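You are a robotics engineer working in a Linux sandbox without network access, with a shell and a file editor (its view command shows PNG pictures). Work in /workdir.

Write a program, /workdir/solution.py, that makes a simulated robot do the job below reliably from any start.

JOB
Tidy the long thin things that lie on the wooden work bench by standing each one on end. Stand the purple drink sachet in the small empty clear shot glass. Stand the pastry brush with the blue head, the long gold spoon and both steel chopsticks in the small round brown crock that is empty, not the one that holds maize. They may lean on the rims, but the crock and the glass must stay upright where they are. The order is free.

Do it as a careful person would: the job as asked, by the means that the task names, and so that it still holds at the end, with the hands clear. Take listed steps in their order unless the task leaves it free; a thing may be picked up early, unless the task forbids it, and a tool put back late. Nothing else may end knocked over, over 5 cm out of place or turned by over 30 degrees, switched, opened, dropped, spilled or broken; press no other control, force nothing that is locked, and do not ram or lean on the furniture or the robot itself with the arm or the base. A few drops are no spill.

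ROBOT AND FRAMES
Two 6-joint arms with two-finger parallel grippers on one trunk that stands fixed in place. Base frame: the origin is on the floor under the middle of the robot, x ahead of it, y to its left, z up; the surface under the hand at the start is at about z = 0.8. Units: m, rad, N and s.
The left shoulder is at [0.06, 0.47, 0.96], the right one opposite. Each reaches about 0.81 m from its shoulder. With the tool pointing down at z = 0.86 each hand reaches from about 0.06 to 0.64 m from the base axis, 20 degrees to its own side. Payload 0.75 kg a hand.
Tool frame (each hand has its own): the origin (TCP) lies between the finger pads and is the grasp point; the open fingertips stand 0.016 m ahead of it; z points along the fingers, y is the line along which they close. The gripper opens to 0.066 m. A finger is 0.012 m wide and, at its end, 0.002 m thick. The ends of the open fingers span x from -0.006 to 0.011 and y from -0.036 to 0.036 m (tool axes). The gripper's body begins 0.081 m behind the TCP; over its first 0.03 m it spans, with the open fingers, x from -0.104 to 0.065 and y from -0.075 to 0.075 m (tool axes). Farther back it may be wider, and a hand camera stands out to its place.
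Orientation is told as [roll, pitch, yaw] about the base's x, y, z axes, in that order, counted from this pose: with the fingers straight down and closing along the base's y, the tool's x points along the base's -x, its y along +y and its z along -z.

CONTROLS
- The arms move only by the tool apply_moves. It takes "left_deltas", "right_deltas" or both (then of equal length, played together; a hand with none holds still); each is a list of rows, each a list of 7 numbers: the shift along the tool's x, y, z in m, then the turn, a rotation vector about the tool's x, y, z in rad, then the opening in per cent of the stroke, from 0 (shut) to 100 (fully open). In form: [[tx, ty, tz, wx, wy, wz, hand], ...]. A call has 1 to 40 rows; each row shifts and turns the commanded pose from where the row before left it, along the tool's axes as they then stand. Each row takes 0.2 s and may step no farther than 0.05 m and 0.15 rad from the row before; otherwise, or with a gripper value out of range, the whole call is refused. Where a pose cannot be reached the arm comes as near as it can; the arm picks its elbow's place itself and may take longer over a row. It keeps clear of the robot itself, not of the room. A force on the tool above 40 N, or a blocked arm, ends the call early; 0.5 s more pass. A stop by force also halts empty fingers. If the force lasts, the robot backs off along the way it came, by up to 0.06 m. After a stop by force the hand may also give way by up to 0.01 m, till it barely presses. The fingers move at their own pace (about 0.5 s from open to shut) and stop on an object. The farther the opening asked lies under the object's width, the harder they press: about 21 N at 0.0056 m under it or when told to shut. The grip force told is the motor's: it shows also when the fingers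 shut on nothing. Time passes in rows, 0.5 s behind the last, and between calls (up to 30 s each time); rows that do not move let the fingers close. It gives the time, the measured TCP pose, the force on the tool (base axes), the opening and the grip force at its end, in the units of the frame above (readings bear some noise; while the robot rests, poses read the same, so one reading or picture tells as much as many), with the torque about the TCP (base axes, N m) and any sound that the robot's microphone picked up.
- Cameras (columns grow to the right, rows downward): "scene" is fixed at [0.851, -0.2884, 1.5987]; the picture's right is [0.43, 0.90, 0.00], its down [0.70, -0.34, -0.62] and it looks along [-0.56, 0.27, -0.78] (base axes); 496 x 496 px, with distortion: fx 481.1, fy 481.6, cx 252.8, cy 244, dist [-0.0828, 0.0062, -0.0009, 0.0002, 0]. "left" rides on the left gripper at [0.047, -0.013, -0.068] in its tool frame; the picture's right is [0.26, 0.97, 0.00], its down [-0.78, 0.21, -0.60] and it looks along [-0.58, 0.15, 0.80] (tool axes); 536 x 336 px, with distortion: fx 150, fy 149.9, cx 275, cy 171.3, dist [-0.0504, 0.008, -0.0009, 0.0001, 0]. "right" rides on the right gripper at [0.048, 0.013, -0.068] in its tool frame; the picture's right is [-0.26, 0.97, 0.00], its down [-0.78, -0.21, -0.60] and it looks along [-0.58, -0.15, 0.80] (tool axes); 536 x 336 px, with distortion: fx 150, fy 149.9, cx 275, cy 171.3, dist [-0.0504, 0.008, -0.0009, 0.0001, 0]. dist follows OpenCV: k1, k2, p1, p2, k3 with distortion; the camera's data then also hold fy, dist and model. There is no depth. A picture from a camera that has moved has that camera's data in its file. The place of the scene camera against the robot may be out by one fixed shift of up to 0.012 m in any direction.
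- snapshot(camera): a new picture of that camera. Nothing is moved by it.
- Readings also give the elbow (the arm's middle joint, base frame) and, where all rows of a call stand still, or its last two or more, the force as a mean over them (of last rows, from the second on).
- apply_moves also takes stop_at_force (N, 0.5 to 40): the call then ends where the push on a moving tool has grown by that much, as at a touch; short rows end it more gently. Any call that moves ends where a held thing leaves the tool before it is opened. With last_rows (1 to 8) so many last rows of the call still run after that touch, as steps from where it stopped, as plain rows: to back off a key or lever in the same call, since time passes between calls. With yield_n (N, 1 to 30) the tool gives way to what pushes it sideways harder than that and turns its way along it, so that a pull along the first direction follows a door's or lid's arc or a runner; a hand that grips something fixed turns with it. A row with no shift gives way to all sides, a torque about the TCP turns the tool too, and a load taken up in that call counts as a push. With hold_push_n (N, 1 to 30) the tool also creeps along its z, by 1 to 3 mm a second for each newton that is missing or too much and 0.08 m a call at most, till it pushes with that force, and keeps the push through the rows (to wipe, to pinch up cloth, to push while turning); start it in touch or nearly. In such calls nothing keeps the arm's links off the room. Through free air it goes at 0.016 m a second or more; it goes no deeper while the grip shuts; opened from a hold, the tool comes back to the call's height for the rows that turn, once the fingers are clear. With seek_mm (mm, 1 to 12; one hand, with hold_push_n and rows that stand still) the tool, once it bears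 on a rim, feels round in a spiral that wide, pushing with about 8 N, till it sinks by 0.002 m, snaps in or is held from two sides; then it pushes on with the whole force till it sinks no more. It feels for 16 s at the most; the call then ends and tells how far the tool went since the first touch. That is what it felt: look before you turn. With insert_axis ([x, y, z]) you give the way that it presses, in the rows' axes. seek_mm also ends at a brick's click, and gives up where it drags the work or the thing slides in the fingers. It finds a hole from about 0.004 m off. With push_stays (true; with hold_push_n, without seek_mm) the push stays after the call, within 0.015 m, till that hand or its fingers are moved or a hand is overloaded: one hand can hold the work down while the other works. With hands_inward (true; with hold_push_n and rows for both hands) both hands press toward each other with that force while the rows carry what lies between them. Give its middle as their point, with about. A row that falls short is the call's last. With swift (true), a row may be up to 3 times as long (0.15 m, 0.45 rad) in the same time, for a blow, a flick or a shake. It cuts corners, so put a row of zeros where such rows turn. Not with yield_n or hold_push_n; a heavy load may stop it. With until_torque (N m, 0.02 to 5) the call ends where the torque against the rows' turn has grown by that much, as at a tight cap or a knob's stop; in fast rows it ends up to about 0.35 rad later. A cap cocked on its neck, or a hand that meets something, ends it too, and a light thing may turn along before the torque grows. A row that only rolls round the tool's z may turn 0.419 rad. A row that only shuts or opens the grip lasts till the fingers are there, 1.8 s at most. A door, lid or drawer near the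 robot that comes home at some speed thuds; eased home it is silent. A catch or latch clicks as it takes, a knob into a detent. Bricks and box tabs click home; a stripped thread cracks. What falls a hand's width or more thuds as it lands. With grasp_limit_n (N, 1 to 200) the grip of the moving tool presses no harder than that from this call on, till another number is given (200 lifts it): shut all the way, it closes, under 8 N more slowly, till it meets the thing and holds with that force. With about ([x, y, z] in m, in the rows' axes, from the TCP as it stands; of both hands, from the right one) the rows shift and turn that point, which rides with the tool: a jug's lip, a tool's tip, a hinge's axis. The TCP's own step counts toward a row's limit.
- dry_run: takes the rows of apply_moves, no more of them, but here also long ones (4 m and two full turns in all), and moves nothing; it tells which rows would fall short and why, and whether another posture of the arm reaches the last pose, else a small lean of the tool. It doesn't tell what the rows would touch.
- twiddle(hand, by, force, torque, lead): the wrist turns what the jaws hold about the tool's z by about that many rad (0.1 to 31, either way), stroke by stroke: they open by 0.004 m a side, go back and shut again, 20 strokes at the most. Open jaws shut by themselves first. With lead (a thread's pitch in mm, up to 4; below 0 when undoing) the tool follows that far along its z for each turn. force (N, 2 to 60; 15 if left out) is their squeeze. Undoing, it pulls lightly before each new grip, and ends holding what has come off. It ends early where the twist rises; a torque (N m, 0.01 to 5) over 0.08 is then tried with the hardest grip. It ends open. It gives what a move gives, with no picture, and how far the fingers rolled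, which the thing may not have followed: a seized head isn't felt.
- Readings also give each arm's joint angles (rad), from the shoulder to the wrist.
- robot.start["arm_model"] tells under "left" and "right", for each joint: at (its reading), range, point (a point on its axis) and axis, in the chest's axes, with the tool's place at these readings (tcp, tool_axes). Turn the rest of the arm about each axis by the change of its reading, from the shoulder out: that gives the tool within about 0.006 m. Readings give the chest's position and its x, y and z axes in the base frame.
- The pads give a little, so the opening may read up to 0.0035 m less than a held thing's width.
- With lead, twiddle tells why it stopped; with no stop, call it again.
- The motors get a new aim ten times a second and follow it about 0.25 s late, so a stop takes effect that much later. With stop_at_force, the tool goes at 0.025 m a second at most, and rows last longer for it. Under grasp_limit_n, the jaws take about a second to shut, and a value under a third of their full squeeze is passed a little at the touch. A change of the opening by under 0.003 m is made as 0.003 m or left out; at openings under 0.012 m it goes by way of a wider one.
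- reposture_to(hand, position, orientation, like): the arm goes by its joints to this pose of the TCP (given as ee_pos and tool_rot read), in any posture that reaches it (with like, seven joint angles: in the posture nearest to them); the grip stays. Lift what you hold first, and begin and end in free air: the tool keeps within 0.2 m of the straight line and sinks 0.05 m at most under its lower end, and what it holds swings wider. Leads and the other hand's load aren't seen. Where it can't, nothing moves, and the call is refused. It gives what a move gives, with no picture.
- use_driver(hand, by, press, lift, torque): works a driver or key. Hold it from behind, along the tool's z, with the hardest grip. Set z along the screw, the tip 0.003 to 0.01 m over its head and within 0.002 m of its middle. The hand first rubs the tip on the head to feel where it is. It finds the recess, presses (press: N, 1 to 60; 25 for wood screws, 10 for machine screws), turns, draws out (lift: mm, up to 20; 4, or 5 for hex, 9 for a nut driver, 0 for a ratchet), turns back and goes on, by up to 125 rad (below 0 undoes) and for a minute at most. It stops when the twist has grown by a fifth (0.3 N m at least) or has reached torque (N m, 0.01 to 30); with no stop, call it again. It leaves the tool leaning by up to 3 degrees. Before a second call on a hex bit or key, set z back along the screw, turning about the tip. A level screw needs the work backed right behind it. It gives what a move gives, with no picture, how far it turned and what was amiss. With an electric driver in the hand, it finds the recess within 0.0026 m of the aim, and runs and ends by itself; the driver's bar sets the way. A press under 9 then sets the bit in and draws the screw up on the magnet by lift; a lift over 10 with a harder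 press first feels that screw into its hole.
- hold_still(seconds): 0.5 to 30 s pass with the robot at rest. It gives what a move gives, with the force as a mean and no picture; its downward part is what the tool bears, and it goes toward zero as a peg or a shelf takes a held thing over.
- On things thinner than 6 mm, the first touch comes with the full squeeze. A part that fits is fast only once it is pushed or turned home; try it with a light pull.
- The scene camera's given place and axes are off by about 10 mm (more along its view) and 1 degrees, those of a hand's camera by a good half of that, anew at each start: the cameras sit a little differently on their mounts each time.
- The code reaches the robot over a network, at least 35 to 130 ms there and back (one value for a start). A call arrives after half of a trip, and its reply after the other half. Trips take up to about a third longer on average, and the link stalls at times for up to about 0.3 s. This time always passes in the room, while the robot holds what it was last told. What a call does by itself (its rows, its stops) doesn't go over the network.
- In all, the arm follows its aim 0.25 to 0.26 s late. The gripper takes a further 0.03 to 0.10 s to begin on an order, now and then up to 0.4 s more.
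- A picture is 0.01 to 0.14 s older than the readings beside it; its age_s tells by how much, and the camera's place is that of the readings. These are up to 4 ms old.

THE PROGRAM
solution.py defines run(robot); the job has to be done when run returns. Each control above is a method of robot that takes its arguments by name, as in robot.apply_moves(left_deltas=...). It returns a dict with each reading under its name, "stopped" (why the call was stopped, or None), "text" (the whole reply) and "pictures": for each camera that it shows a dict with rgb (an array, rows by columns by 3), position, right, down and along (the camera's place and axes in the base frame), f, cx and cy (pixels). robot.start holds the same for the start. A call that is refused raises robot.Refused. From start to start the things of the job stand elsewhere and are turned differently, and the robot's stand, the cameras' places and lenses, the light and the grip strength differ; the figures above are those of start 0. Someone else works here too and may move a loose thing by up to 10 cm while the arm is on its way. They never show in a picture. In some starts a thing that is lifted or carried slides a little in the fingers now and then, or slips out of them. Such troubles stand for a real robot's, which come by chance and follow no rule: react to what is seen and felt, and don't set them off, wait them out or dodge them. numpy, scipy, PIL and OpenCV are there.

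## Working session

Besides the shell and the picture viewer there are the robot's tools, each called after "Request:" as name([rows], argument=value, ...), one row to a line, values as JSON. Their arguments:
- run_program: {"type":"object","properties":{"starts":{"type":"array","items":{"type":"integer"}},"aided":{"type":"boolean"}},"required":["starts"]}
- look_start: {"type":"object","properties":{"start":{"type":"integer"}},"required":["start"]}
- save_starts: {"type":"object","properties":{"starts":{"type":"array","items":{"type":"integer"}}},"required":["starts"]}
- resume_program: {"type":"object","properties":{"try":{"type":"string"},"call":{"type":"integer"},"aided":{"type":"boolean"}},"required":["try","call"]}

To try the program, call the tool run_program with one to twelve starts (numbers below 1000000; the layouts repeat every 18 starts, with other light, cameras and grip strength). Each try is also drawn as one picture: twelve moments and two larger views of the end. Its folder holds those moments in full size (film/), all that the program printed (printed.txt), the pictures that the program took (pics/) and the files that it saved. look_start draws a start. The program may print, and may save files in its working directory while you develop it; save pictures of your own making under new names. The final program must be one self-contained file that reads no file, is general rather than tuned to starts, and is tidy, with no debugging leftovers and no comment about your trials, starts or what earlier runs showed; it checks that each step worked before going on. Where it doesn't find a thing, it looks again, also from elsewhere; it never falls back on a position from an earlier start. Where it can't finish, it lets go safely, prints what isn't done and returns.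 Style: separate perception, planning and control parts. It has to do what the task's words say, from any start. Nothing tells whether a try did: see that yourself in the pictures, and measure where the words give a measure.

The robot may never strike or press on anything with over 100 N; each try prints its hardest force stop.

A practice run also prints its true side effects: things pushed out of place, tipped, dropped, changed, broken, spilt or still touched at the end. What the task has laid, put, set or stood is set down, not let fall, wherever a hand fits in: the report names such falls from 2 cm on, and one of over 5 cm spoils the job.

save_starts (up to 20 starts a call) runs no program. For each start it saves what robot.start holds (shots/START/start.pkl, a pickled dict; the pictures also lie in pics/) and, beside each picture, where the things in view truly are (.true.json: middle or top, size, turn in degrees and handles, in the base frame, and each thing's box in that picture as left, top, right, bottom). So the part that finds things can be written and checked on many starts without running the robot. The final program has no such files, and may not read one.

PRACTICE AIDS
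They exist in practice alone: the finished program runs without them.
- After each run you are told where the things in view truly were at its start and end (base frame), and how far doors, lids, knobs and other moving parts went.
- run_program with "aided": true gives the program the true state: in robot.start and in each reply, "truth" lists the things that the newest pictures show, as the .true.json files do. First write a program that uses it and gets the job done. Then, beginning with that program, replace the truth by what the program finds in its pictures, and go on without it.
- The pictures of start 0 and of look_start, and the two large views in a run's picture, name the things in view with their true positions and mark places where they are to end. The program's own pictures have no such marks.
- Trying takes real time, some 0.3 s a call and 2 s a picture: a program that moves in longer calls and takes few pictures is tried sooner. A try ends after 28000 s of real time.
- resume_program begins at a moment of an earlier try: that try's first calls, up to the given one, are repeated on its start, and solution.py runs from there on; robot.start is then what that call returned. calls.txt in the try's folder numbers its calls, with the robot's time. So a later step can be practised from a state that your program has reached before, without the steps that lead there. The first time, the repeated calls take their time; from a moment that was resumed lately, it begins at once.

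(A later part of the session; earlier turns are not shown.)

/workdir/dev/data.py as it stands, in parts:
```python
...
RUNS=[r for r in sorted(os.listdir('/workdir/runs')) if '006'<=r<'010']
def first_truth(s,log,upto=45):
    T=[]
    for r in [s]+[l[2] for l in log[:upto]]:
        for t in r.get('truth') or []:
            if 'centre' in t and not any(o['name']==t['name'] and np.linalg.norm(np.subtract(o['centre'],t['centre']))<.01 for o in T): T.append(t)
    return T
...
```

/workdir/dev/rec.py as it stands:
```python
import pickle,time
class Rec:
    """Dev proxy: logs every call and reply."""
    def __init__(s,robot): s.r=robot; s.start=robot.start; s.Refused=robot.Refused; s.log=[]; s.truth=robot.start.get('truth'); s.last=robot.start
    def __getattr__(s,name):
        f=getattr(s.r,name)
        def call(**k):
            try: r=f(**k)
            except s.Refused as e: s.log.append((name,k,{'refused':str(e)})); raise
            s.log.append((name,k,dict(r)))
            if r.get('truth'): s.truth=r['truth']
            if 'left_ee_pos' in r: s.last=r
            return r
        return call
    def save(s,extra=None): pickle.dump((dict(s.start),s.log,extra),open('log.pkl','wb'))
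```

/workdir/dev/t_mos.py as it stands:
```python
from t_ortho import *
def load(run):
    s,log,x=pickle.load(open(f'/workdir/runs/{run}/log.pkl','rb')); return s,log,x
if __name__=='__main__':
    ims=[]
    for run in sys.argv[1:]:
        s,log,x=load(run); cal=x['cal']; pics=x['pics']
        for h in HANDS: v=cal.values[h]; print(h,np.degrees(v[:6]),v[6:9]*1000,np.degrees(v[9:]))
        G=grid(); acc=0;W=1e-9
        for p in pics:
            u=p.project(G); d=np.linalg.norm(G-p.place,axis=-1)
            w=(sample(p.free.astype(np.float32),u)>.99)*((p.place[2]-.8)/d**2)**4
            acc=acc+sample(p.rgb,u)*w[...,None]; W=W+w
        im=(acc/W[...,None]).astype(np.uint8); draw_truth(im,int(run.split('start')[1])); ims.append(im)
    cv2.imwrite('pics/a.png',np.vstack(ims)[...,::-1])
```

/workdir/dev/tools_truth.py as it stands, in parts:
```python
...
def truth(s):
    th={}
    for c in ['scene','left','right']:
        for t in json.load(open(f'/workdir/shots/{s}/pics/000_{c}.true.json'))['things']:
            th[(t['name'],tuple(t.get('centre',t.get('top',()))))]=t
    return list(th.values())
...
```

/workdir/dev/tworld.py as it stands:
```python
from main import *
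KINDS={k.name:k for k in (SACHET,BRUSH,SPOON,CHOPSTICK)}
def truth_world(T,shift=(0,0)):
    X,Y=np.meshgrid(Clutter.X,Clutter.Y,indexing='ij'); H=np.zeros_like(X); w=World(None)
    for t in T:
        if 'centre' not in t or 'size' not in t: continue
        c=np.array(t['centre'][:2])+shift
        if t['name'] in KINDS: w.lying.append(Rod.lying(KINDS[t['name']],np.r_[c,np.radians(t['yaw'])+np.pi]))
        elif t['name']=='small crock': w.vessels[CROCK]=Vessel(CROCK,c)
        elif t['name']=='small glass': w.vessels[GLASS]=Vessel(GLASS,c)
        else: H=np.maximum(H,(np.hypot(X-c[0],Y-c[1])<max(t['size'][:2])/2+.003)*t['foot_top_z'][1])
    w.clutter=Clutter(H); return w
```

```bash
cd /workdir && cat src/p5_plan.py
```

```text
# ----------------------------------------------------------------------------------------------------------------
# Planning
# ----------------------------------------------------------------------------------------------------------------

def gripper_balls(opening):
    """Balls (x, y, z, radius; tool frame) that cover the gripper, the fingers' first."""
    balls = []
    for back, radius in ((0.002, 0.0015), (0.008, 0.003), (0.018, 0.005), (0.032, 0.008), (0.05, 0.012), (0.075, 0.017)):
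        edges = (TIP_X[0] - FINGER_FLARE * back + radius, TIP_X[1] + FINGER_FLARE * back - radius)
        balls += [(x, side * (opening / 2 + radius), TIP_Z - back, radius) for x in edges for side in (-1, 1)]
    balls += [(x, y, -0.096, 0.019) for x in (-0.016, 0.016) for y in (-0.06, -0.03, 0.0, 0.03, 0.06)]
    balls += [(0.053, y, -0.08, 0.018) for y in (-0.012, 0.012)]
    balls += [(-0.05, 0.0, -0.115, 0.024), (-0.083, 0.0, -0.107, 0.033), (0.0, 0.0, -0.125, 0.04), (0.0, 0.0, -0.165, 0.04)]
    return np.array(balls)


FINGER_BALLS = 24
TIP_BALLS = 12
ARM_BALLS = 11


def shortfall(have, wanted, least):
    """Zero where there is as much as wanted, one at the least that will do, infinite under that."""
    return np.where(have >= least, (np.maximum(wanted - have, 0.0) / (wanted - least)) ** 2, np.inf)


def grip_axes(side, tilt):
    """A gripped rod's axes in the tool frame: its foot is on this side (x), and the fingers lean toward it."""
    along = np.array([-side * np.cos(tilt), 0.0, -np.sin(tilt)])
    face = np.array([side * np.sin(tilt), 0.0, -np.cos(tilt)])
    return np.stack([along, np.cross(face, along), face], -1)


def tool_for(held, foot, axes):
    """The tool poses that bring a held rod (tool frame) to these feet and axes."""
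    tool = axes @ held.axes.T
    return foot - apply(tool, held.foot), tool


@dataclass
class Grasp:
    hand: str
    rod: Rod
    held: Rod
    station: float
    opening: float
    posture: np.ndarray
    cost: float


@dataclass
class Placement:
    rod: Rod
    cost: float


class Planner:
    """Chooses grasps, places and routes that keep the arms and what they hold clear of everything known."""

    HOVER = 0.045
    RETREAT = 0.05
    RELEASE_GAP = 0.012

    def __init__(self, models, world):
        self.models, self.world = models, world
        self.random = np.random.default_rng(0)

    def balls(self, hand, q, opening):
        """Middles and radii of balls that cover gripper and arm in these postures."""
        model, gripper = self.models[hand], gripper_balls(opening)
        elbow, wrist, tcp, _, tool = model.frames(q)
        links = [wrist + (elbow - wrist) * k for k in np.linspace(0, 1, 7)]
        links += [elbow + (model.shoulder - elbow) * k for k in np.linspace(0.2, 0.8, ARM_BALLS - 7)]
        middles = np.concatenate([tcp[..., None, :] + gripper[:, :3] @ np.swapaxes(tool, -1, -2), np.stack(links, -2)], -2)
        return middles, np.r_[gripper[:, 3], [0.036] * 4, [0.045] * (ARM_BALLS - 4)]

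    def distance(self, points, without=None):
        """How far points are from the clutter, the vessels and what stands in them."""
        things = [self.world.clutter, *self.world.vessels.values(), *self.world.standing]
        return np.min([thing.distance(points) for thing in things if thing is not without], 0)

    def strain(self, hand, q):
        """A cost for postures near a joint's end, a stretched elbow or a straight wrist."""
        low, high = self.models[hand].limits.T
        cost = shortfall(np.minimum(q - low, high - q).min(-1), 0.2, 0.07)
        cost = cost + shortfall(q[..., 2], 0.95, 0.3) + shortfall(q[..., 4], 0.6, 0.22) + shortfall(-q[..., 4], -1.7, -1.95)
        return cost

    def grasps(self, rod):
        """The ways to pick a lying rod up, the better first."""
        ends = [rod, rod.reversed()] if rod.kind.reversible else [rod]
        options = itertools.product(HANDS, ends, (-1, 1), np.radians([-15, 0, 10, 20, 30, 40]), rod.kind.grips)
        found = [self.grasp(*option) for option in options]
        return sorted([grasp for grasp in found if grasp], key=lambda grasp: grasp.cost)

    def grasp(self, hand, rod, side, tilt, station):
        kind, axes = rod.kind, grip_axes(side, tilt)
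        corner = np.mean(TIP_X) if tilt == 0 else TIP_X[int(side * tilt < 0)]
        between = np.array([corner, 0.0, TIP_Z]) + axes[:, 2] * kind.thickness / 2
        held = Rod(kind, between - axes[:, 0] * station, axes)
        tcp, tool = tool_for(held, rod.foot, rod.axes)
        q = self.models[hand].solve(tcp + np.outer([0.0, 0.5 * self.HOVER, 1.3 * self.HOVER], UP), tool)
        cost = self.strain(hand, q).max() + 0.3 * tilt ** 2 + 30 * (station - kind.grips[0]) ** 2
        if not np.isfinite(cost):
            return None
        others = [other for other in self.world.lying if np.linalg.norm(other.middle - rod.middle) > 1e-6]
        choices = []
        for gap in (0.012, 0.008, 0.005):
            opening = 2 * (kind.half_width(station) + gap)
            middles, radii = self.balls(hand, q, opening)
            free = np.min([self.distance(middles)] + [other.distance(middles) for other in others], 0) - radii
            body = np.minimum(free, middles[..., 2] - radii - BENCH_Z)[:, FINGER_BALLS:]
            choices.append((shortfall(free[:, :FINGER_BALLS].min(), 0.01, 0.0005) + 2 * shortfall(body.min(), 0.03, 0.006)
                            + 0.5 * shortfall(gap, 0.012, 0.004), opening))
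        crowding, opening = min(choices)
        return Grasp(hand, rod, held, station, opening, q[0], cost + crowding) if np.isfinite(crowding) else None

    def stands(self, kind, vessel):
        """Feet and axes of a rod that stands in the vessel and all but leans on its rim, and a cost for each."""
        grid = np.meshgrid(np.radians(np.arange(0, 360, 15)), np.radians([0, 20, -20, 40, -40, 180, 160, 200]),
                           np.array([-0.2, 0.0, 0.2, 0.4]) * vessel.kind.inner[0])
        bearing, twist, offset = (values.ravel() for values in grid)
        rise, inner = np.array(vessel.kind.heights[-2:]) - vessel.kind.floor, np.array(vessel.kind.inner[-2:])
        rise, inner = rise[rise > 0], inner[rise > 0]
        half = kind.half_width(rise)
        rim = np.sqrt(inner ** 2 - np.outer(np.cos(twist), half) ** 2) - np.outer(np.abs(np.sin(twist)), half)
        lean = np.arctan((rim - kind.thickness / 2 - 0.002 - offset[:, None]) / rise).min(1)
        face = -heading(bearing + twist)
        upright = np.stack([np.broadcast_to(UP, face.shape), np.cross(face, UP), face], -1)
        axes = turn(np.cross(UP, heading(bearing)) * lean[:, None]) @ upright
        corner = kind.half_width(0.0) * np.abs(axes[:, 2, 1]) + kind.thickness / 2 * np.abs(axes[:, 2, 2])
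        feet = np.r_[vessel.centre, BENCH_Z + vessel.kind.floor + 0.002] + heading(bearing) * offset[:, None] + np.outer(corner, UP)
        cost = 20 * kind.half_width(0.02) * np.sin(twist) ** 2 + 0.1 * (1 - np.cos(twist)) + shortfall(lean, 0.25, 0.12)
        if vessel.kind is CROCK:
            cost = cost + 0.15 * (1 - np.cos(bearing)) + 4000 * kind.half_width(0.02) * (offset.max() - offset)
        return feet, axes, cost

    def drop(self, vessel):
        """How far a rod's foot goes down from over the rim to the floor."""
        return vessel.kind.height - vessel.kind.floor + 0.02

    def room_costs(self, kind, vessel, feet, axes):
        """A cost for how near a rod comes to the wall and to the other rods as it is lowered to these places."""
        cloud = feet[:, None] + kind.cloud() @ np.swapaxes(axes, -1, -2)
        points = cloud[:, None] + np.multiply.outer(np.linspace(0, self.drop(vessel), 9), UP)[:, None]
        wall = vessel.room(points[:, :, kind.cloud()[:, 0] < 0.5 * vessel.kind.height]).min((1, 2)) - kind.thickness / 2
        cost = 2 * shortfall(wall, 0.008, -0.002)
        for other in self.world.standing:
            cost = cost + 3 * shortfall(other.distance(points).min((1, 2)) - kind.thickness / 2, 0.008, -0.02)
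        return cost

    def options(self, kind):
        vessel = self.world.vessels[kind.home]
        feet, axes, cost = self.stands(kind, vessel)
        cost = cost + self.room_costs(kind, vessel, feet, axes)
        return feet[np.isfinite(cost)], axes[np.isfinite(cost)], cost[np.isfinite(cost)]

    def placement(self, hand, held, start, options):
        """The best way to stand a held rod in its vessel, or None."""
        vessel = self.world.vessels[held.kind.home]
        feet, axes, cost = options
        tcp, tool = tool_for(held, feet, axes)
        stops = [tcp + share * self.drop(vessel) * UP for share in (0.0, 0.3, 0.65, 1.0)]
        stops += [tcp - share * self.RETREAT * tool[..., 2] for share in (0.5, 1.0)]
        q = self.models[hand].solve(np.stack(stops, 1), tool[:, None])
        cost = cost + self.strain(hand, q).max(1) + shortfall(-np.ptp(q[..., 3], axis=1), -0.4, -1.2)
        cost = cost + 0.04 * np.abs(np.nan_to_num(q[:, 3]) - start).sum(1)
        best = np.argsort(cost)[:60]
        best = best[np.isfinite(cost[best])]
        if not len(best):
            return None
        middles, radii = self.balls(hand, q[best], 2 * held.kind.half_width(0.1) + self.RELEASE_GAP)
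        free = (np.minimum(self.distance(middles), middles[..., 2] - BENCH_Z) - radii).min(1)
        total = cost[best] + 2 * shortfall(free[:, :FINGER_BALLS].min(1), 0.022, 0.004)
        total = total + 2 * shortfall(free[:, FINGER_BALLS:].min(1), 0.035, 0.008)
        k = best[total.argmin()]
        return Placement(Rod(held.kind, feet[k], axes[k]), total.min()) if np.isfinite(total.min()) else None

    def pick_and_place(self, rod):
        """The grasp that is best together with the placement that it allows, or None."""
        options, best, best_cost = self.options(rod.kind), None, np.inf
        for grasp in self.grasps(rod):
            if grasp.cost + options[2].min(initial=np.inf) >= best_cost:
                break
            placement = self.placement(grasp.hand, grasp.held, grasp.posture, options)
            if placement and grasp.cost + placement.cost < best_cost:
                best, best_cost = (grasp, placement), grasp.cost + placement.cost
        return best

    def clearance(self, hand, q, opening, other, held=None):
        """How far the arm and its load are from everything, in these postures. `other` is the other arm's balls."""
        middles, radii = self.balls(hand, q, opening)
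        if held:
            tcp, tool = self.models[hand].pose(q)
            stations = np.linspace(0.0, held.kind.length, 10)
            load = tcp[..., None, :] + held.at(stations) @ np.swapaxes(tool, -1, -2)
            middles = np.concatenate([middles, load], -2)
            radii = np.r_[radii, np.maximum(held.kind.half_width(stations + 0.01), 0.006)]
        free = np.minimum(self.distance(middles), middles[..., 2] - BENCH_Z - 0.005) - radii
        apart = spatial.distance.cdist(middles.reshape(-1, 3), other[0]) - other[1]
        return np.minimum(free, apart.min(1).reshape(free.shape) - radii - 0.01).min(-1)

    def route(self, hand, start, goal, opening, other, held=None):
        """A smooth free path of postures, or None. A load is carried low and over the bench."""
        model = self.models[hand]
        low, high = model.limits.T + [[0.08], [-0.08]]
        low[2], low[4], high[4] = 0.85, 0.25, 1.9
        ends = self.clearance(hand, np.array([start, goal]), opening, other, held)

        def judge(handles, count):
            t = np.linspace(0, 1, count)[:, None]
            paths = ((1 - t) ** 3 * start + t ** 3 * goal
                     + 3 * t * (1 - t) * ((1 - t) * handles[:, None, 0] + t * handles[:, None, 1]))
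            tcp, tool = model.pose(paths)
            steps = np.linalg.norm(np.diff(tcp, axis=1), axis=-1) + 0.05 * np.abs(np.diff(paths, axis=1)).sum(-1)
            gone = np.pad(np.cumsum(steps, 1), ((0, 0), (1, 0)))
            allowed = np.minimum(ends[0] - 0.003 + 0.2 * gone, ends[1] - 0.003 + 0.2 * (gone[:, -1:] - gone))
            free = self.clearance(hand, paths, opening, other, held)
            cost = gone[:, -1] + 60 * np.maximum(np.minimum(allowed, 0.04) - free, 0.0).max(1)
            if held:
                middle = tcp + apply(tool, held.middle)
                cost = cost + 4 * (middle[..., 2] - BENCH_Z).mean(1)
                cost = cost + 15 * np.maximum(np.abs(middle[..., 0] - 0.45) - 0.08, 0.0).mean(1)
            return cost, paths, (free >= np.minimum(allowed, 0.015)).all(1)

        straight = np.array([(2 * start + goal) / 3, (start + 2 * goal) / 3])
        _, paths, free = judge(straight[None], 80)
        if not held and self.clearance(hand, paths[0], opening, other).min() >= min(0.04, ends.min() - 0.002):
            return paths[0]
        raised = [np.clip(handles - lift * np.array([0, 1, -0.4, 0, 0, 0]), low, high)
                  for handles in (straight, np.array([start, goal])) for lift in (0.0, 0.25, 0.5, 0.9)]
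        for scale in (1.0, 1.5, 2.0, 3.0):
            best, spread = np.array(raised), scale * np.array([0.25, 0.25, 0.3, 0.4, 0.3, 0.4])
            for _ in range(6):
                handles = best[self.random.integers(len(best), size=80)] + spread * self.random.normal(size=(80, 2, 6))
                handles = np.concatenate([best, np.clip(handles, low, high)])
                best, spread = handles[np.argsort(judge(handles, 28)[0])[:6]], spread * 0.7
            cost, paths, free = judge(best, 120)
            if free.any():
                return paths[np.where(free, cost, np.inf).argmin()]
        return None


class Viewfinder:
    """Picks postures from which one hand's camera sees given points well."""

    def __init__(self, planner, hand, mount, picture):
        self.planner, self.hand, self.picture = planner, hand, picture
        self.open = cv2.erode(picture.free.astype(np.float32), np.ones((15, 15)), borderValue=0)
        model, count = planner.models[hand], 200000
        tcp = planner.random.uniform([0.24, -0.2, 0.87], [0.62, 0.62, 1.14], (count, 3)) * [1, SIDE[hand], 1]
        tool = Rotation.from_quat(planner.random.normal(size=(count, 4))).as_matrix()
        q = model.solve(tcp, tool)
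        good = (planner.strain(hand, q) < 0.5) & (q[:, 2] > 0.85) & (tool[:, 2, 2] < 0.2)
        self.postures, self.places, self.axes = q[good], (tcp + tool @ mount[0])[good], (tool @ mount[1])[good]

    def choose(self, points, facing, count, start, other, taken=()):
        """Up to `count` postures that show the points from near, about along `facing` or against it, and from places
        that differ from each other and from those already taken. `other` holds the balls of the other arm."""
        rays = points - self.places[:, None]
        shown = (sample(self.open, self.picture.pixels(rays @ self.axes)) > 0.5).mean(1)
        sight = unit(rays.mean(1))
        distance = np.linalg.norm(rays, axis=-1).mean(1) / 0.19
        merit = shown ** 6 * (0.35 + np.abs(sight @ facing)) * np.minimum(distance ** 2, 1 / distance)
        merit = merit * np.clip(1 - 1.5 * sight[:, 2], 0.3, 1.5)
        chosen, sights = [], [unit(points.mean(0) - place) for place in taken]
        for _ in range(count):
            novel = np.min([np.ones(len(sight))] + [np.linalg.norm(sight - old, axis=1) / 0.45 for old in sights], 0)
            score = merit * novel / (1 + 0.07 * np.abs(self.postures - start).sum(1))
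            ranking = np.argsort(-score)[:4000]
            for best in np.split(ranking, 10):
                score[best] *= self.unhindered(best, points, other)
                if score[best].max() > 0:
                    break
            else:
                break
            k = best[score[best].argmax()]
            start = self.postures[k]
            chosen.append(start)
            sights.append(sight[k])
        return chosen

    def unhindered(self, which, points, other):
        """Zero for postures that are not free, and else less than one by how much of the view is hidden."""
        free = self.planner.clearance(self.hand, self.postures[which], STROKE, other) > 0.03
        lines = points[:, None] + (self.places[which, None] - points)[:, :, None] * np.geomspace(0.08, 0.85, 14)[:, None]
        arm = (spatial.distance.cdist(lines.reshape(-1, 3), other[0]) - other[1]).min(1).reshape(lines.shape[:-1])
        hidden = (np.minimum(self.planner.distance(lines), arm) <= 0.003).any(-1)
        return free * (1.001 - hidden.mean(1)) ** 4
```

```bash
cd /workdir && cat src/p6_ctl.py; cat solution.py
```

```text
# ----------------------------------------------------------------------------------------------------------------
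# Control
# ----------------------------------------------------------------------------------------------------------------

class Setback(Exception):
    """A step did not work."""


class Stop(Setback):
    """The robot ended a move early."""


class Arm:
    """Moves one arm through true postures. It leads each joint by what friction and weight hold it back."""

    FRICTION = np.array([0.003, 0.016, 0.008, 0.003, 0.0035, 0.0033])
    SAG = np.array([0.0, 0.04, 0.025, 0.035, 0.025, 0.0])
    LEARNING = np.array([0.12, 0.25, 0.2, 0.08, 0.1, 0.05])

    def __init__(self, robot, hand, model, calibration):
        self.robot, self.hand, self.model, self.calibration = robot, hand, model, calibration
        self.reply = robot.start
        self.friction, self.bias, self.way = self.FRICTION.copy(), np.zeros(6), np.zeros(6)
        self.opening = STROKE
        self.command = self.read() + self.lead(self.read(), self.way)
        self.in_step = False

    def read(self):
        return self.model.posture(self.reply[self.hand + "_joint angles"])

    @property
    def posture(self):
        return self.read() + self.calibration.offsets(self.hand)

    @property
    def pose(self):
        return self.model.pose(self.posture)

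    @property
    def gap(self):
        return self.reply[self.hand + "_opening"]

    def lead(self, q, way):
        points, axes = self.model.joint_axes(q)
        levers = (np.cross(self.model.pose(q)[0][..., None, :] - points, UP) * axes).sum(-1)
        return self.SAG * levers + self.bias + self.friction * way

    def regain_step(self):
        """Sets the commanded pose anew, for rows count from it and a stop leaves it unknown."""
        self.command = self.read() + self.lead(self.read(), self.way)
        tcp, tool = self.model.pose(self.command)
        try:
            self.reply = self.robot.reposture_to(
                hand=self.hand, position=tcp.tolist(), like=self.model.readings(self.command).tolist(),
                orientation=Rotation.from_matrix(tool @ TOOL_DOWN).as_euler("xyz").tolist())
            self.in_step = not self.reply["stopped"]
        except self.robot.Refused:
            self.in_step = False

    def send(self, commands, **options):
        """Plays commanded postures, one to a row."""
        for first in range(0, len(commands), 40):
            part = np.vstack([self.command, commands[first:first + 40]])
            tcp, tool = self.model.pose(part)
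            back = np.swapaxes(tool[:-1], -1, -2)
            rows = np.c_[apply(back, np.diff(tcp, axis=0)), turn_vector(back @ tool[1:]),
                         np.full(len(back), 100 * min(self.opening / STROKE, 1.0))]
            try:
                self.reply = self.robot.apply_moves(**{self.hand + "_deltas": rows.tolist()}, **options)
            except self.robot.Refused as refusal:
                raise Setback(f"a move was refused: {refusal}") from refusal
            self.command = part[-1]
            if self.reply["stopped"]:
                self.way[:], self.in_step = 0.0, False
                self.command = self.read() + self.lead(self.read(), self.way)
                raise Stop(f"the {self.hand} arm was stopped: {self.reply['stopped']}")

    def paced(self, path, speed):
        """The time in rows at which each posture of a path is due, at this speed in m/s."""
        tcp, tool = self.model.pose(path)
        turns = np.linalg.norm(turn_vector(np.swapaxes(tool[:-1], -1, -2) @ tool[1:]), axis=-1)
        steps = np.maximum(np.linalg.norm(np.diff(tcp, axis=0), axis=-1),
                           np.maximum(0.3 * turns, 0.25 * np.abs(np.diff(path, axis=0)).max(-1)))
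        return np.r_[0.0, np.cumsum(steps / (0.2 * speed) + 1e-9)]

    def follow(self, path, speed, free=True, **options):
        """Goes through a path of postures with a soft start and end. In free air it learns from what it misses by."""
        due = self.paced(path, speed)
        ramp = np.minimum(np.arange(1, np.ceil(due[-1]) + 2), 2)
        pace = np.cumsum(np.minimum(ramp, ramp[::-1]))
        aims = np.stack([np.interp(pace / pace[-1] * due[-1], due, angles) for angles in path.T], -1)
        commands = [self.command]
        for last, aim in zip(np.vstack([path[:1], aims]), aims):
            self.way = np.clip(self.way + (aim - last) / 0.0008, -1.0, 1.0)
            command = aim - self.calibration.offsets(self.hand) + self.lead(aim, self.way)
            count = int(self.paced(np.array([commands[-1], command]), 0.21)[-1]) + 1
            commands += list(np.linspace(commands[-1], command, count + 1)[1:])
        self.send(np.array(commands[1:]), **options)
        if free:
            miss = self.LEARNING * np.clip(path[-1] - self.posture, -0.01, 0.01) * (np.abs(self.way) == 1)
            self.bias = np.clip(self.bias + miss, -0.025, 0.025)
            self.friction = np.clip(self.friction + miss * self.way, 0.0, 2 * self.FRICTION)

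    def glide(self, tcp, tool, speed, start=None, **options):
        """Goes to a pose along a straight line, from where it is or from where it was last aimed."""
        here, axes = (self.pose[0] if start is None else start), self.pose[1] if start is None else tool
        shares = np.linspace(0, 1, 16)[:, None]
        path = self.model.solve(here + shares * (tcp - here), axes @ turn(shares * turn_vector(axes.T @ tool)))
        path[:, [3, 5]] = np.unwrap(np.vstack([self.posture, path])[:, [3, 5]], axis=0)[1:]
        if not np.isfinite(path).all():
            raise Setback(f"the {self.hand} arm can't reach along its way")
        self.follow(path, speed, **options)

    def settle(self, tcp, tool, speed, tolerance, point=np.zeros(3)):
        """Brings the hand to a pose, till a point that rides with it is within the tolerance of its place."""
        for tries in range(5):
            here, axes = self.pose
            miss = np.linalg.norm((here + axes @ point - tcp - tool @ point) * [1.0, 1.0, 0.5])
            if miss < tolerance * (1 + 0.15 * tries) or tries == 4:
                return miss
            self.glide(tcp, tool, speed)

    def ease(self):
        """Takes the push off whatever the hand rests on, and leaves the hand where it is."""
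        self.way = -0.4 * self.way
        self.send(np.array([self.read() + self.lead(self.read(), self.way)]))

    def grip(self, opening, **options):
        self.opening = opening
        self.send(np.array([self.command] * 3), **options)

    def look(self):
        data = self.robot.snapshot(camera=self.hand)["pictures"][self.hand]
        return self.calibration.correct(Picture(data, self.hand, self.read()))


class Rig:
    """Both arms, with their calibration and the planner that keeps them clear."""

    SURVEY = ((0.40, -0.35, 1.03, 30, 30, -140), (0.40, 0.02, 1.01, 40, 40, -100), (0.48, 0.015, 1.01, -10, 50, 180),
              (0.38, -0.25, 1.01, 20, 30, 140), (0.44, -0.34, 1.00, 0, 30, 80), (0.49, -0.50, 1.00, 10, 10, -40),
              (0.45, -0.26, 1.01, 10, 20, -20), (0.425, 0.045, 1.03, 40, 30, -30), (0.44, -0.40, 1.01, -10, 30, -160),
              (0.475, -0.175, 1.02, 30, -10, -120))
    REST = (0.30, -0.50, 1.10, 0, 0, 0)

    def __init__(self, robot):
        start = robot.start
        chest = np.array(start["chest position"]), np.array(start["chest axes"])
        models = {hand: ArmModel(start["arm_model"][hand], *chest) for hand in HANDS}
        mounts = {}
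        for hand in HANDS:
            camera = Picture(start["pictures"][hand], hand, None)
            tool = Rotation.from_euler("xyz", start[hand + "_tool_rot"]).as_matrix() @ TOOL_DOWN
            mounts[hand] = (camera.place - start[hand + "_ee_pos"]) @ tool, tool.T @ camera.axes
        self.calibration = Calibration(models, mounts)
        self.arms = {hand: Arm(robot, hand, models[hand], self.calibration) for hand in HANDS}
        self.world = World(Clutter(np.full((len(Clutter.X), len(Clutter.Y)), 0.93)))
        self.planner = Planner(models, self.world)

    def other(self, arm):
        return self.arms[HANDS[1 - HANDS.index(arm.hand)]]

    def balls(self, arm):
        return self.planner.balls(arm.hand, arm.posture, STROKE)

    def mirrored(self, arm, pose):
        """The posture for a pose (place, and angles in degrees) that is given for the right hand."""
        x, y, z, roll, pitch, yaw = pose
        flip = -SIDE[arm.hand]
        tool = Rotation.from_euler("xyz", [flip * roll, pitch, flip * yaw], degrees=True).as_matrix() @ TOOL_DOWN
        return arm.model.solve(np.array([x, flip * y, z]), tool)

    def travel(self, arm, goal, held=None):
        """Goes to a posture by a free way. Friction alone can read as a push, so after a stop it tries more slowly."""
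        for speed in (0.1 if held else 0.19, 0.06):
            if not arm.in_step:
                arm.regain_step()
            path = self.planner.route(arm.hand, arm.posture, goal, max(arm.opening, arm.gap), self.balls(self.other(arm)), held)
            if path is None:
                raise Setback(f"no free way for the {arm.hand} arm")
            try:
                return arm.follow(path, speed)
            except Stop as stop:
                if "force" not in str(stop) or speed == 0.06:
                    raise

    def rest(self, arm):
        goal = self.mirrored(arm, self.REST)
        if np.abs(goal - arm.posture).max() > 0.1:
            self.travel(arm, goal)

    def survey(self):
        """Pictures of the whole bench from both hands."""
        pictures = []
        for arm in self.arms.values():
            self.rest(self.other(arm))
            arm.opening = STROKE
            for pose in self.SURVEY:
                self.travel(arm, self.mirrored(arm, pose))
                pictures.append(arm.look())
        self.rest(arm)
        return pictures

    def calibrate(self, pictures):
        agreeing = self.calibration.fit(pictures)
        self.viewfinders = {hand: Viewfinder(self.planner, hand, self.calibration.mount(hand),
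                                             next(p for p in pictures if p.hand == hand)) for hand in HANDS}
        return agreeing

    def view(self, arm, points, facing, count, taken=(), other=None):
        """Pictures of these points from up to `count` new places."""
        other = other or self.balls(self.other(arm))
        pictures = []
        for goal in self.viewfinders[arm.hand].choose(points, facing, count, arm.posture, other, [p.place for p in taken]):
            arm.opening = STROKE
            self.travel(arm, goal)
            pictures.append(arm.look())
        return pictures
import sys; sys.path.insert(0,'/workdir/dev')
from main import *
from rec import Rec
from tworld import *
np.set_printoptions(precision=0,suppress=True,linewidth=170)
SH=np.array([.005,0,0])
def run(robot):
    rb=Rec(robot); rig=Rig(rb); X=dict(cal=rig.calibration,ev=[])
    try: go(rb,rig,X)
    except Setback as e: print('SETBACK',e)
    finally: rb.save(X)
def go(rb,rig,X):
    T=[]; seen=[0]
    def learn(quiet=None):
        for i in range(seen[0],len(rb.log)):
            for t in rb.log[i][2].get('truth') or []:
                if 'centre' not in t: continue
                c=[o for o in T if o['name']==t['name']]
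                if t['name'] in('steel chopstick','garlic clove') and len(c)<2 and all(np.linalg.norm(np.subtract(o['centre'],t['centre']))>.02 for o in c): c=[]
                if not c: T.append(dict(t)); continue
                o=min(c,key=lambda o:np.linalg.norm(np.subtract(o['centre'],t['centre'])))
                d=np.subtract(t['centre'],o['centre'])
                if np.linalg.norm(d)>.004 and t['name']!=quiet and not(t['name'] not in KINDS and t['name'][:5]!='small'): print('   MOVED',i,t['name'],d*1000,t['yaw']-o['yaw'])
                o.update(t)
        seen[0]=len(rb.log)
    W=rig.world; P=rig.planner
    def refresh():
        w=truth_world([t for t in T if t['name'] not in KINDS or t['foot_top_z'][1]<.83],SH[:2]); W.clutter,W.vessels,W.lying=W.clutter if X.get('c') else w.clutter,w.vessels,w.lying; X['c']=1
    def actual(rod):
        learn(rod.kind.name)
        t=min([t for t in T if t['name']==rod.kind.name],key=lambda t:np.linalg.norm(t['centre']+SH-rod.middle))
        h=heading(np.radians(t['yaw'])); el=np.radians(t['tilt']); A=max([s*h*np.cos(el)+u*UP*np.sin(el) for s in(1,-1) for u in(1,-1)],key=lambda a:a@rod.axes[:,0])
        N=unit(np.cross(A,rod.axes[:,1])); return Rod(rod.kind,t['centre']+SH-A*rod.kind.length/2,np.stack([A,np.cross(N,A),N],-1))
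    def dev(rod,st):
        a=actual(rod); return '%s/%s'%(1000*(a.at(st)-rod.at(st))@rod.axes,np.degrees(a.axes[:,0]@rod.axes[:,1:]))
    pics=X['pics']=rig.survey(); rig.calibrate(pics); learn(); refresh()
    g=W.vessels[GLASS]; arm=rig.arms['right']
    X['ev'].append(('glass',rig.view(arm,np.array([[*g.centre,.8],[*g.centre,.86]]),UP,2)))
    def tidy(rod):
        g,p=P.pick_and_place(rod); arm=rig.arms[g.hand]; ob=rig.other(arm); held=g.held; o=[]
        print(rod.kind.name,g.hand,'side %+d tilt %.0f st %.3f'%(-np.sign(g.held.axes[0,0]),np.degrees(np.arcsin(-g.held.axes[2,0])),g.station),'call',len(rb.log))
        rig.rest(ob); arm.opening=STROKE
        tcp,tool=tool_for(held,g.rod.foot,g.rod.axes)
        rig.travel(arm,arm.model.solve(tcp+P.HOVER*UP,tool)); X['ev'].append(('hover',[arm.look()],g,rb.truth))
        rb.snapshot(camera='scene'); learn()
        if np.linalg.norm(actual(g.rod).middle-g.rod.middle)>.005: X['ev'].append(('lying',rig.view(arm,rod.at(np.linspace(-.05,rod.kind.length+.05,5)),UP,2),rod)); return
        arm.opening=g.opening
        m=arm.settle(tcp+.012*UP,tool,.06,.002); last=tcp+.012*UP
        for dz in (.001,-.002,-.004,-.006):
            arm.glide(tcp+dz*UP,tool,.03,start=last,free=False); last=tcp+dz*UP
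            z=arm.pose[0][2]-tcp[2]
            if z-dz>.0018 and dz<0: break
        arm.ease(); arm.grip(0,grasp_limit_n=rod.kind.squeeze)
        if arm.gap>2*rod.kind.half_width(g.station)+.002: print('(again %.4f)'%arm.gap,end=''); arm.grip(0)
        print('   miss %.1f touch %.1f at %.1f'%(m*1000,dz*1000,z*1000),'gap',arm.gap,arm.reply[arm.hand+'_grip_force'],end=' ')
        W.lying=[x for x in W.lying if x is not rod]
        arm.glide(tcp+P.HOVER*UP,tool,.05); X['ev'].append(('lifted',[arm.look()],held,arm.pose)); print('lifted',arm.gap,dev(held.placed(*arm.pose),g.station),end=' ')
        for k in range(2):
            if arm.gap<.002: raise Setback('empty')
            v=W.vessels[rod.kind.home]
            tcp,tool=tool_for(held,p.rod.foot,p.rod.axes); top=tcp+P.drop(v)*UP
            rig.travel(arm,arm.model.solve(top,tool),held); now=held.placed(*arm.pose)
            X['ev'].append(('over',[arm.look()],held,arm.pose))
            b=[P.balls(arm.hand,arm.model.solve(x,tool),.04) for x in(top,tcp,tcp-P.RETREAT*tool[:,2])]+[(now.at(np.linspace(0,rod.kind.length,12)),np.full(12,.0))]; b=(np.vstack([x[0] for x in b]),np.concatenate([x[1] for x in b]))
            vs=rig.view(ob,np.vstack([now.at(np.array([0,.25,.5])*rod.kind.length),[*v.centre,.8+v.kind.height]]),tool[:,1],2,other=b); X['ev'].append(('held',vs,held,arm.pose,rb.truth))
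            print('over',arm.gap,dev(now,g.station)); a=actual(now); old=v.centre; keep=W.lying; refresh(); W.lying=keep
            if np.linalg.norm(a.foot-now.foot)>.007 or np.linalg.norm(W.vessels[rod.kind.home].centre-old)>.003:
                held=a.seen_from(*arm.pose); p=P.placement(arm.hand,held,arm.posture,P.options(rod.kind)); rig.rest(ob); print('   replanned',end=' ')
            else: break
            if p is None: raise Setback('no placement')
        for sh in(1,.6,0): m=arm.settle(tcp+sh*P.drop(v)*UP,tool,.05,.002 if sh else .003,held.foot)
        X['ev'].append(('down',[ob.look()],held,arm.pose)); print('   down %.1f'%(m*1000),dev(held.placed(*arm.pose),g.station),end=' ')
        arm.grip(2*rod.kind.half_width(g.station)+P.RELEASE_GAP); arm.glide(tcp-P.RETREAT*tool[:,2],tool,.05)
        W.standing.append(p.rod); vs=[ob.look()]+rig.view(ob,p.rod.at(np.array([.55,.75,1])*rod.kind.length),tool[:,2],1,taken=vs); X['ev'].append(('free',vs,p.rod,None,rb.truth))
        a=W.standing[-1]=actual(p.rod); print('free',dev(p.rod,0),'lean %.0f'%np.degrees(np.arccos(a.axes[2,0])))
    for k in range(9):
        if not W.lying: break
        rod=min(W.lying,key=lambda r:(list(KINDS).index(r.kind.name),r.foot[1]))
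        try: tidy(rod)
        except Setback as e:
            print('\n   SETBACK',len(rb.log),e); X['ev'].append(('lost',[a.look() for a in rig.arms.values()])); rb.snapshot(camera='scene'); learn()
            print('   ',[(t['centre'],t['yaw'],t['tilt'],t['foot_top_z']) for t in T if t['name']==rod.kind.name])
            for a in rig.arms.values(): a.opening=STROKE; rig.rest(a)
            rb.snapshot(camera='scene')
        learn(); refresh()
    for arm in rig.arms.values(): rig.rest(arm)
```

```bash
cd /workdir && cat dev/rec.py dev/tworld.py dev/data.py dev/build.sh dev/sub.py dev/t_all.py dev/t_clu.py dev/t_df.py dev/t_plan.py; ls runs/009_start107 | head -30
```

```text
import pickle,time
class Rec:
    """Dev proxy: logs every call and reply."""
    def __init__(s,robot): s.r=robot; s.start=robot.start; s.Refused=robot.Refused; s.log=[]; s.truth=robot.start.get('truth'); s.last=robot.start
    def __getattr__(s,name):
        f=getattr(s.r,name)
        def call(**k):
            try: r=f(**k)
            except s.Refused as e: s.log.append((name,k,{'refused':str(e)})); raise
            s.log.append((name,k,dict(r)))
            if r.get('truth'): s.truth=r['truth']
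            if 'left_ee_pos' in r: s.last=r
            return r
        return call
    def save(s,extra=None): pickle.dump((dict(s.start),s.log,extra),open('log.pkl','wb'))
from main import *
KINDS={k.name:k for k in (SACHET,BRUSH,SPOON,CHOPSTICK)}
def truth_world(T,shift=(0,0)):
    X,Y=np.meshgrid(Clutter.X,Clutter.Y,indexing='ij'); H=np.zeros_like(X); w=World(None)
    for t in T:
        if 'centre' not in t or 'size' not in t: continue
        c=np.array(t['centre'][:2])+shift
        if t['name'] in KINDS: w.lying.append(Rod.lying(KINDS[t['name']],np.r_[c,np.radians(t['yaw'])+np.pi]))
        elif t['name']=='small crock': w.vessels[CROCK]=Vessel(CROCK,c)
        elif t['name']=='small glass': w.vessels[GLASS]=Vessel(GLASS,c)
        else: H=np.maximum(H,(np.hypot(X-c[0],Y-c[1])<max(t['size'][:2])/2+.003)*t['foot_top_z'][1])
    w.clutter=Clutter(H); return w
from t_ev import *
import os
RUNS=[r for r in sorted(os.listdir('/workdir/runs')) if '006'<=r<'010']
def first_truth(s,log,upto=45):
    T=[]
    for r in [s]+[l[2] for l in log[:upto]]:
        for t in r.get('truth') or []:
            if 'centre' in t and not any(o['name']==t['name'] and np.linalg.norm(np.subtract(o['centre'],t['centre']))<.01 for o in T): T.append(t)
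    return T
def crop(p,pt,half,size=200):
    u=p.project(np.array(pt)); k=p.focal[0]*half/max((pt-p.place)@p.axes[:,2],.01)
    M=np.array([[2*k/size,0,u[0]-k],[0,2*k/size,u[1]-k]]); return cv2.warpAffine(p.rgb,M,(size,size),flags=cv2.INTER_CUBIC|cv2.WARP_INVERSE_MAP)
#!/bin/bash
cd /workdir; cat src/p*.py > dev/main.py
def sub(f,a,b,n=1):
    f='/workdir/'+f; s=open(f).read(); assert s.count(a)==n,(f,a,s.count(a)); open(f,'w').write(s.replace(a,b))
from t_rod import *
import copyreg
for run in RUNS[int(sys.argv[1])::2]:
    s,log,x=load(run); T=first_truth(s,log); w=truth_world(T,(.003,0)); t=time.time(); M=Mosaic(x['pics']); print(run[4:].ljust(8),'edge %.3f %.3f'%tuple(M.front_edge()),end=' ')
    known=[]
    for kind,v in w.vessels.items(): known.append(Vessel(kind,search(lambda c:vessel_scores(kind,c,x['pics']),v.centre,[.005,.005],count=50)[0][0]))
    for kind in JOB+(SPOON,CHOPSTICK):
        r,e=M.find_lying(kind,known); ok=r is not None and any(t.kind is kind and np.linalg.norm(t.middle-r.middle)<.015 and (kind.reversible or t.axes[:,0]@r.axes[:,0]>.9) for t in w.lying)
        print('%.2f%s'%(e,'*' if ok else '' if r is None else '(%.2f,%.2f)'%tuple(r.middle[:2])),end=' ')
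        if ok: known.append(r)
    pickle.dump(known,open(f'/workdir/runs/{run}/known.pkl','wb'))
    print(' %.0fs'%(time.time()-t),flush=True)
from t_rod import *
ims=[]
for run in sys.argv[1:]:
    s,log,x=load(run); M=Mosaic(x['pics']); known=pickle.load(open(f'/workdir/runs/{run}/known.pkl','rb')); t=time.time(); C=M.clutter(known); 
    H=np.maximum(C.heights-.8,0); im=cv2.applyColorMap((H/.2*255).astype(np.uint8),cv2.COLORMAP_TURBO)[...,::-1]; im=cv2.resize(im,None,fx=3,fy=3,interpolation=cv2.INTER_NEAREST).copy()
    X,Y=np.meshgrid(Clutter.X,Clutter.Y,indexing='ij'); o=[]
    for t in first_truth(s,log):
        if 'size' in t and t['name'] not in KINDS and t['name'][:5] not in('small','garli') and t['centre'][0]<.76 and abs(t['centre'][1])<.6:
            c=t['centre']; r=t['size'][0]/2; cv2.circle(im,(int((c[1]+.72)/.002),int((c[0]+.003-.24)/.002)),int(r/.002),(255,255,255),1)
            o.append('%s %.0f/%.0f'%(t['name'][-9:],1000*(t['foot_top_z'][1]-.8),1000*np.percentile(H[np.hypot(X-c[0]-.003,Y-c[1])<r],15)))
    print(run,*o,sep=', '); ims+=[np.clip(150*np.exp(M.tones[20:,:,:1]),0,255).astype(np.uint8).repeat(3,2),im]
tile(ims,2,'/workdir/pics/a.png')
from data import *
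ims=[]
for run in sys.argv[1:]:
    s,log,x=load(run); ev=x['ev']
    for i,e in enumerate(ev):
        if e[0]=='free' and e[2].kind in(CHOPSTICK,SPOON):
            a=ev[i-2][1][-1]; b=ev[i-1][1][0]; c=e[1][0]; r=e[2]
            print(run,r.kind.name,np.linalg.norm(a.place-c.place)*1000,np.degrees(turn_vector(a.axes.T@c.axes)),np.degrees(turn_vector(b.axes.T@c.axes)),np.median(a.rgb),np.median(b.rgb),np.median(c.rgb))
            A,C=[cv2.GaussianBlur(np.log(p.rgb+20.),(0,0),.6) for p in(a,c)]; D=C-A; D-=np.median(D,(0,1))
            ims+=[c.rgb,np.clip(128+D*250,0,255).astype(np.uint8)]
tile(ims[:8],2,'/workdir/pics/a.png')
from t_cal import *
from tools_truth import start,truth
from tworld import *
arms,cal=setup(start(0))
for s in map(int,sys.argv[1:]):
    w=truth_world(truth(s)); P=Planner(arms,w); print('layout',s)
    for rod in sorted(w.lying,key=lambda r:(list(KINDS).index(r.kind.name),r.foot[1])):
        t=time.time(); r=P.pick_and_place(rod)
        if r is None: print('  ',rod.kind.name,'NONE',len(P.grasps(rod))); continue
        g,p=r; t1=time.time(); w.lying=[x for x in w.lying if x is not rod]; m=arms[g.hand]; v=w.vessels[rod.kind.home]
        tcp,tool=tool_for(g.held,g.rod.foot,g.rod.axes); q0=m.solve(tcp+P.HOVER*UP,tool)
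        tcp,tool=tool_for(g.held,p.rod.foot,p.rod.axes); q1=m.solve(tcp+P.drop(v)*UP,tool)
        o='left' if g.hand=='right' else 'right'; ob=P.balls(o,arms[o].solve(np.array([.3,.5*SIDE[o],1.1]),TOOL_DOWN),.066)
        path=P.route(g.hand,q0,q1,0.01,ob,g.held); 
        if path is not None:
            a,b=m.pose(path); mid=a+apply(b,g.held.middle); info='top %.2f x %.2f-%.2f'%(mid[:,2].max(),mid[:,0].min(),mid[:,0].max())
        else: info='NO ROUTE'
        A=p.rod.axes[:,0]; gap=min([x.distance(p.rod.cloud()).min()-rod.kind.thickness/2 for x in w.standing]+[.099])
        print('  %-9s %-5s side %+d tilt %3.0f st %.3f op %.3f c %.2f | lean %2.0f az %4.0f toolaz %4.0f off %3.0f gap %3.0f c %.2f'%(rod.kind.name.split()[-1],g.hand,-np.sign(g.held.axes[0,0]),np.degrees(np.arcsin(-g.held.axes[2,0])),g.station,g.opening,g.cost,np.degrees(np.arccos(A[2])),np.degrees(np.arctan2(A[1],A[0])),np.degrees(np.arctan2(tool[1,2],tool[0,2])),1000*(p.rod.foot[:2]-v.centre)@unit(A[:2]),gap*1000,p.cost),q1[2:],info,'%.1f %.1f'%(t1-t,time.time()-t1))
        w.standing.append(p.rod)
calls.txt
film
film.png
known.pkl
log.pkl
pics
printed.txt
solution.py
```

View /workdir/start0/pics/000_scene.png

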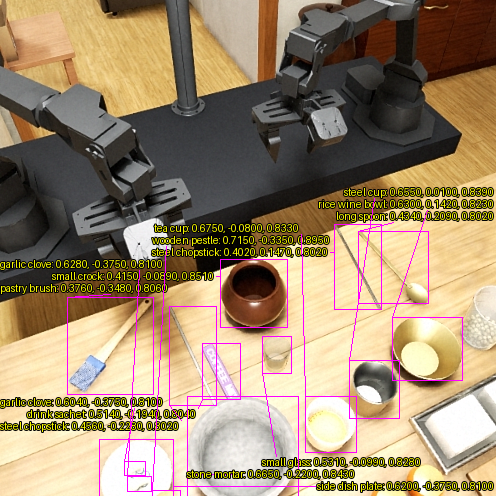

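```bash
cd /workdir/dev && cat t_ev.py t_rod.py tools_truth.py | head -80; python3 - <<'E'
from tools_truth import start,truth
import collections,numpy as np
D=collections.defaultdict(list)
for s in range(18):
    for t in truth(s):
        if 'centre' in t and 'size' in t: D[t['name']].append(t['centre']+t['size']+t['foot_top_z'])
for k,v in D.items():
    v=np.array(v); print(k.ljust(24),len(v),'x %.2f-%.2f y %.2f..%.2f'%(v[:,0].min(),v[:,0].max(),v[:,1].min(),v[:,1].max()),'size',np.median(v[:,3:6],0).round(3),'top %.3f'%v[:,7].max(), 'front %.3f'%(v[:,0]-v[:,3:5].max(1)/2).min())
E
```

```text
from t_mos import *
def draw_rod(im,p,rod,k=1,col=(0,255,0)):
    st=np.linspace(0,rod.kind.length,30)
    for sg in(-1,1):
        P=rod.at(st)+sg*(rod.kind.half_width(st)+.004)[:,None]*rod.axes[:,1]
        for u in p.project(P)[::3]:
            if u[0]>-1000: cv2.circle(im,(int((u[0]+.5)*k),int((u[1]+.5)*k)),1,col,-1)
def tile(ims,cols,out):
    h=max(i.shape[0] for i in ims);w=max(i.shape[1] for i in ims); M=np.zeros((-(-len(ims)//cols)*h,cols*w,3),np.uint8)
    for k,i in enumerate(ims): M[k//cols*h:k//cols*h+i.shape[0],k%cols*w:k%cols*w+i.shape[1]]=i
    cv2.imwrite(out,M[...,::-1])
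if __name__=='__main__':
    s,log,x=load(sys.argv[1]); ims=[]
    for e in x['ev']:
        if e[0] in sys.argv[2].split(','):
            for p in e[1]:
                im=p.rgb.copy(); cv2.putText(im,e[0],(3,12),0,.45,(0,255,0)); ims.append(im)
                if e[0] in('held','down','closed','lifted','over'): draw_rod(im,p,e[2].placed(*e[3]))
    tile(ims,int(sys.argv[3]),sys.argv[4])
from data import *
from tworld import *
np.set_printoptions(precision=1,suppress=True,linewidth=170,sign='+')
def align(A,B):
    a,b=A-A.mean(0),B-B.mean(0); th=np.arctan2((a[:,0]*b[:,1]-a[:,1]*b[:,0]).sum(),(a*b).sum()); R=about(2,th)[:2,:2]
    return (lambda p:(p-A.mean(0))@R.T+B.mean(0)),th
def report(true,found):
    f,th=align(np.array([r.middle[:2] for r in true]),np.array([r.middle[:2] for r,_ in found]))
    E=[]
    for t,(r,e) in zip(true,found):
        d=(r.middle[:2]-f(t.middle[:2]))@r.axes[:2,:2]*1000; a=wrap(r.place[2]-t.place[2]-th); a=wrap(2*a)/2 if r.kind.reversible else a
        E.append([*d,np.degrees(a),e])
    return np.array(E)
if __name__=='__main__':
  A=[]
  for run in RUNS[int(sys.argv[1])::2]:
    s,log,x=load(run); T=first_truth(s,log); w=truth_world(T,(.003,0)); true=sorted(w.lying,key=lambda r:JOB.index(r.kind)); t=time.time()
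    found=[fit_lying(fit_lying(r,x['pics'],.006)[0],x['pics'],.002) for r in true]; E=report(true,found); A.append(E)
    print(run[4:].ljust(8),'%.0fs'%(time.time()-t),*['%+.1f %+.1f %+.1f e%.2f |'%tuple(e) for e in E])
import json,pickle
def truth(s):
    th={}
    for c in ['scene','left','right']:
        for t in json.load(open(f'/workdir/shots/{s}/pics/000_{c}.true.json'))['things']:
            th[(t['name'],tuple(t.get('centre',t.get('top',()))))]=t
    return list(th.values())
def start(s):
    return pickle.load(open(f'/workdir/shots/{s}/start.pkl','rb'))
drink sachet             18 x 0.36-0.52 y -0.24..-0.04 size [0.125 0.022 0.008] top 0.808 front 0.299
pastry brush             18 x 0.35-0.50 y -0.45..-0.26 size [0.206 0.036 0.011] top 0.811 front 0.250
long spoon               18 x 0.32-0.50 y 0.21..0.46 size [0.211 0.04  0.007] top 0.808 front 0.212
steel chopstick          36 x 0.36-0.53 y -0.32..0.32 size [0.224 0.006 0.003] top 0.803 front 0.252
small crock              18 x 0.41-0.53 y -0.09..0.15 size [0.12  0.12  0.102] top 0.902 front 0.352
small glass              18 x 0.41-0.63 y -0.18..0.07 size [0.046 0.047 0.056] top 0.856 front 0.391
garlic clove             17 x 0.60-0.68 y -0.42..-0.33 size [0.034 0.018 0.017] top 0.822 front 0.587
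stone mortar             14 x 0.67-0.71 y -0.27..-0.17 size [0.156 0.148 0.086] top 0.886 front 0.587
side dish plate          8 x 0.62-0.67 y -0.42..-0.33 size [0.108 0.108 0.019] top 0.819 front 0.566
wooden pestle            4 x 0.71-0.77 y -0.39..-0.28 size [0.042 0.042 0.19 ] top 0.990 front 0.694
tea cup                  11 x 0.68-0.72 y -0.13..-0.03 size [0.076 0.076 0.066] top 0.866 front 0.637
rice wine bowl           18 x 0.63-0.68 y 0.09..0.19 size [0.116 0.118 0.046] top 0.846 front 0.571
steel cup                15 x 0.66-0.70 y -0.04..0.06 size [0.072 0.072 0.078] top 0.878 front 0.619
soybean measuring cup    14 x 0.64-0.69 y 0.22..0.32 size [0.084 0.08  0.1  ] top 0.900 front 0.593
thick wooden board       1 x 0.65-0.65 y -0.76..-0.76 size [0.26  0.16  0.028] top 0.828 front 0.520
```

```bash
cd /workdir/dev && python3 - <<'E'
from data import *
import collections
D=collections.defaultdict(list)
for run in RUNS:
    s,log,x=load(run)
    for t in first_truth(s,log):
        if 'size' in t: D[t['name']].append(t['centre']+t['size']+t['foot_top_z'])
for k,v in D.items():
    v=np.array(v); print(k.ljust(24),len(v),'x %.2f-%.2f y %.2f..%.2f'%(v[:,0].min(),v[:,0].max(),v[:,1].min(),v[:,1].max()),'size',np.median(v[:,3:6],0).round(3),'top %.3f'%v[:,7].max(), 'front %.3f'%(v[:,0]-v[:,3:5].max(1)/2).min())
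E
python3 t_clu.py 009_start113 009_start107 009_start110
```

```text
drink sachet             17 x 0.36-0.52 y -0.23..-0.10 size [0.12 0.02 0.01] top 0.808 front 0.299
pastry brush             17 x 0.35-0.49 y -0.45..-0.26 size [0.21 0.04 0.01] top 0.811 front 0.250
long spoon               17 x 0.32-0.50 y 0.21..0.44 size [0.21 0.04 0.01] top 0.808 front 0.212
steel chopstick          34 x 0.36-0.53 y -0.28..0.31 size [0.22 0.01 0.  ] top 0.803 front 0.252
small crock              17 x 0.41-0.53 y -0.09..0.15 size [0.12 0.12 0.1 ] top 0.902 front 0.352
small glass              17 x 0.45-0.63 y -0.18..0.07 size [0.05 0.05 0.06] top 0.856 front 0.428
garlic clove             34 x 0.60-0.68 y -0.42..-0.33 size [0.03 0.02 0.02] top 0.822 front 0.587
stone mortar             17 x 0.67-0.71 y -0.27..-0.17 size [0.16 0.15 0.09] top 0.886 front 0.587
side dish plate          17 x 0.62-0.67 y -0.42..-0.33 size [0.11 0.11 0.02] top 0.819 front 0.566
wooden pestle            17 x 0.71-0.77 y -0.39..-0.28 size [0.04 0.04 0.19] top 0.990 front 0.694
tea cup                  28 x 0.68-0.83 y -0.72..-0.03 size [0.08 0.08 0.07] top 0.866 front 0.637
rice wine bowl           34 x 0.63-0.82 y -0.56..0.19 size [0.12 0.12 0.05] top 0.846 front 0.571
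steel cup                17 x 0.66-0.70 y -0.04..0.06 size [0.07 0.07 0.08] top 0.878 front 0.619
soybean measuring cup    17 x 0.64-0.69 y 0.22..0.32 size [0.08 0.08 0.1 ] top 0.900 front 0.593
steel tofu tray          17 x 0.76-0.81 y 0.12..0.22 size [0.23 0.1  0.01] top 0.814 front 0.648
mandarin                 43 x 0.81-0.86 y -0.17..0.07 size [0.06 0.06 0.04] top 0.842 front 0.781
thick wooden board       17 x 0.65-0.70 y -0.86..-0.76 size [0.26 0.16 0.03] top 0.828 front 0.520
walnut                   9 x 0.83-0.83 y -0.30..-0.26 size [0.04 0.03 0.03] top 0.831 front 0.816
steel noodle bowl        17 x 0.73-0.78 y 0.44..0.54 size [0.2  0.19 0.08] top 0.895 front 0.632
hand vacuum              17 x 0.54-0.59 y 0.75..0.85 size [0.38 0.1  0.15] top 0.901 front 0.346
009_start113, wine bowl 46/198, uring cup 100/198, ne mortar 86/198, steel cup 78/198, tea cup 66/198, ish plate 19/198
009_start107, wine bowl 46/198, ne mortar 86/198, steel cup 78/198, ish plate 19/24, en pestle 190/198, tea cup 66/198, uring cup 100/198, odle bowl 95/198
009_start110, wine bowl 46/198, uring cup 100/198, steel cup 78/198, tea cup 66/198, ish plate 19/0, en pestle 190/198, ne mortar 86/198, odle bowl 95/198
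```

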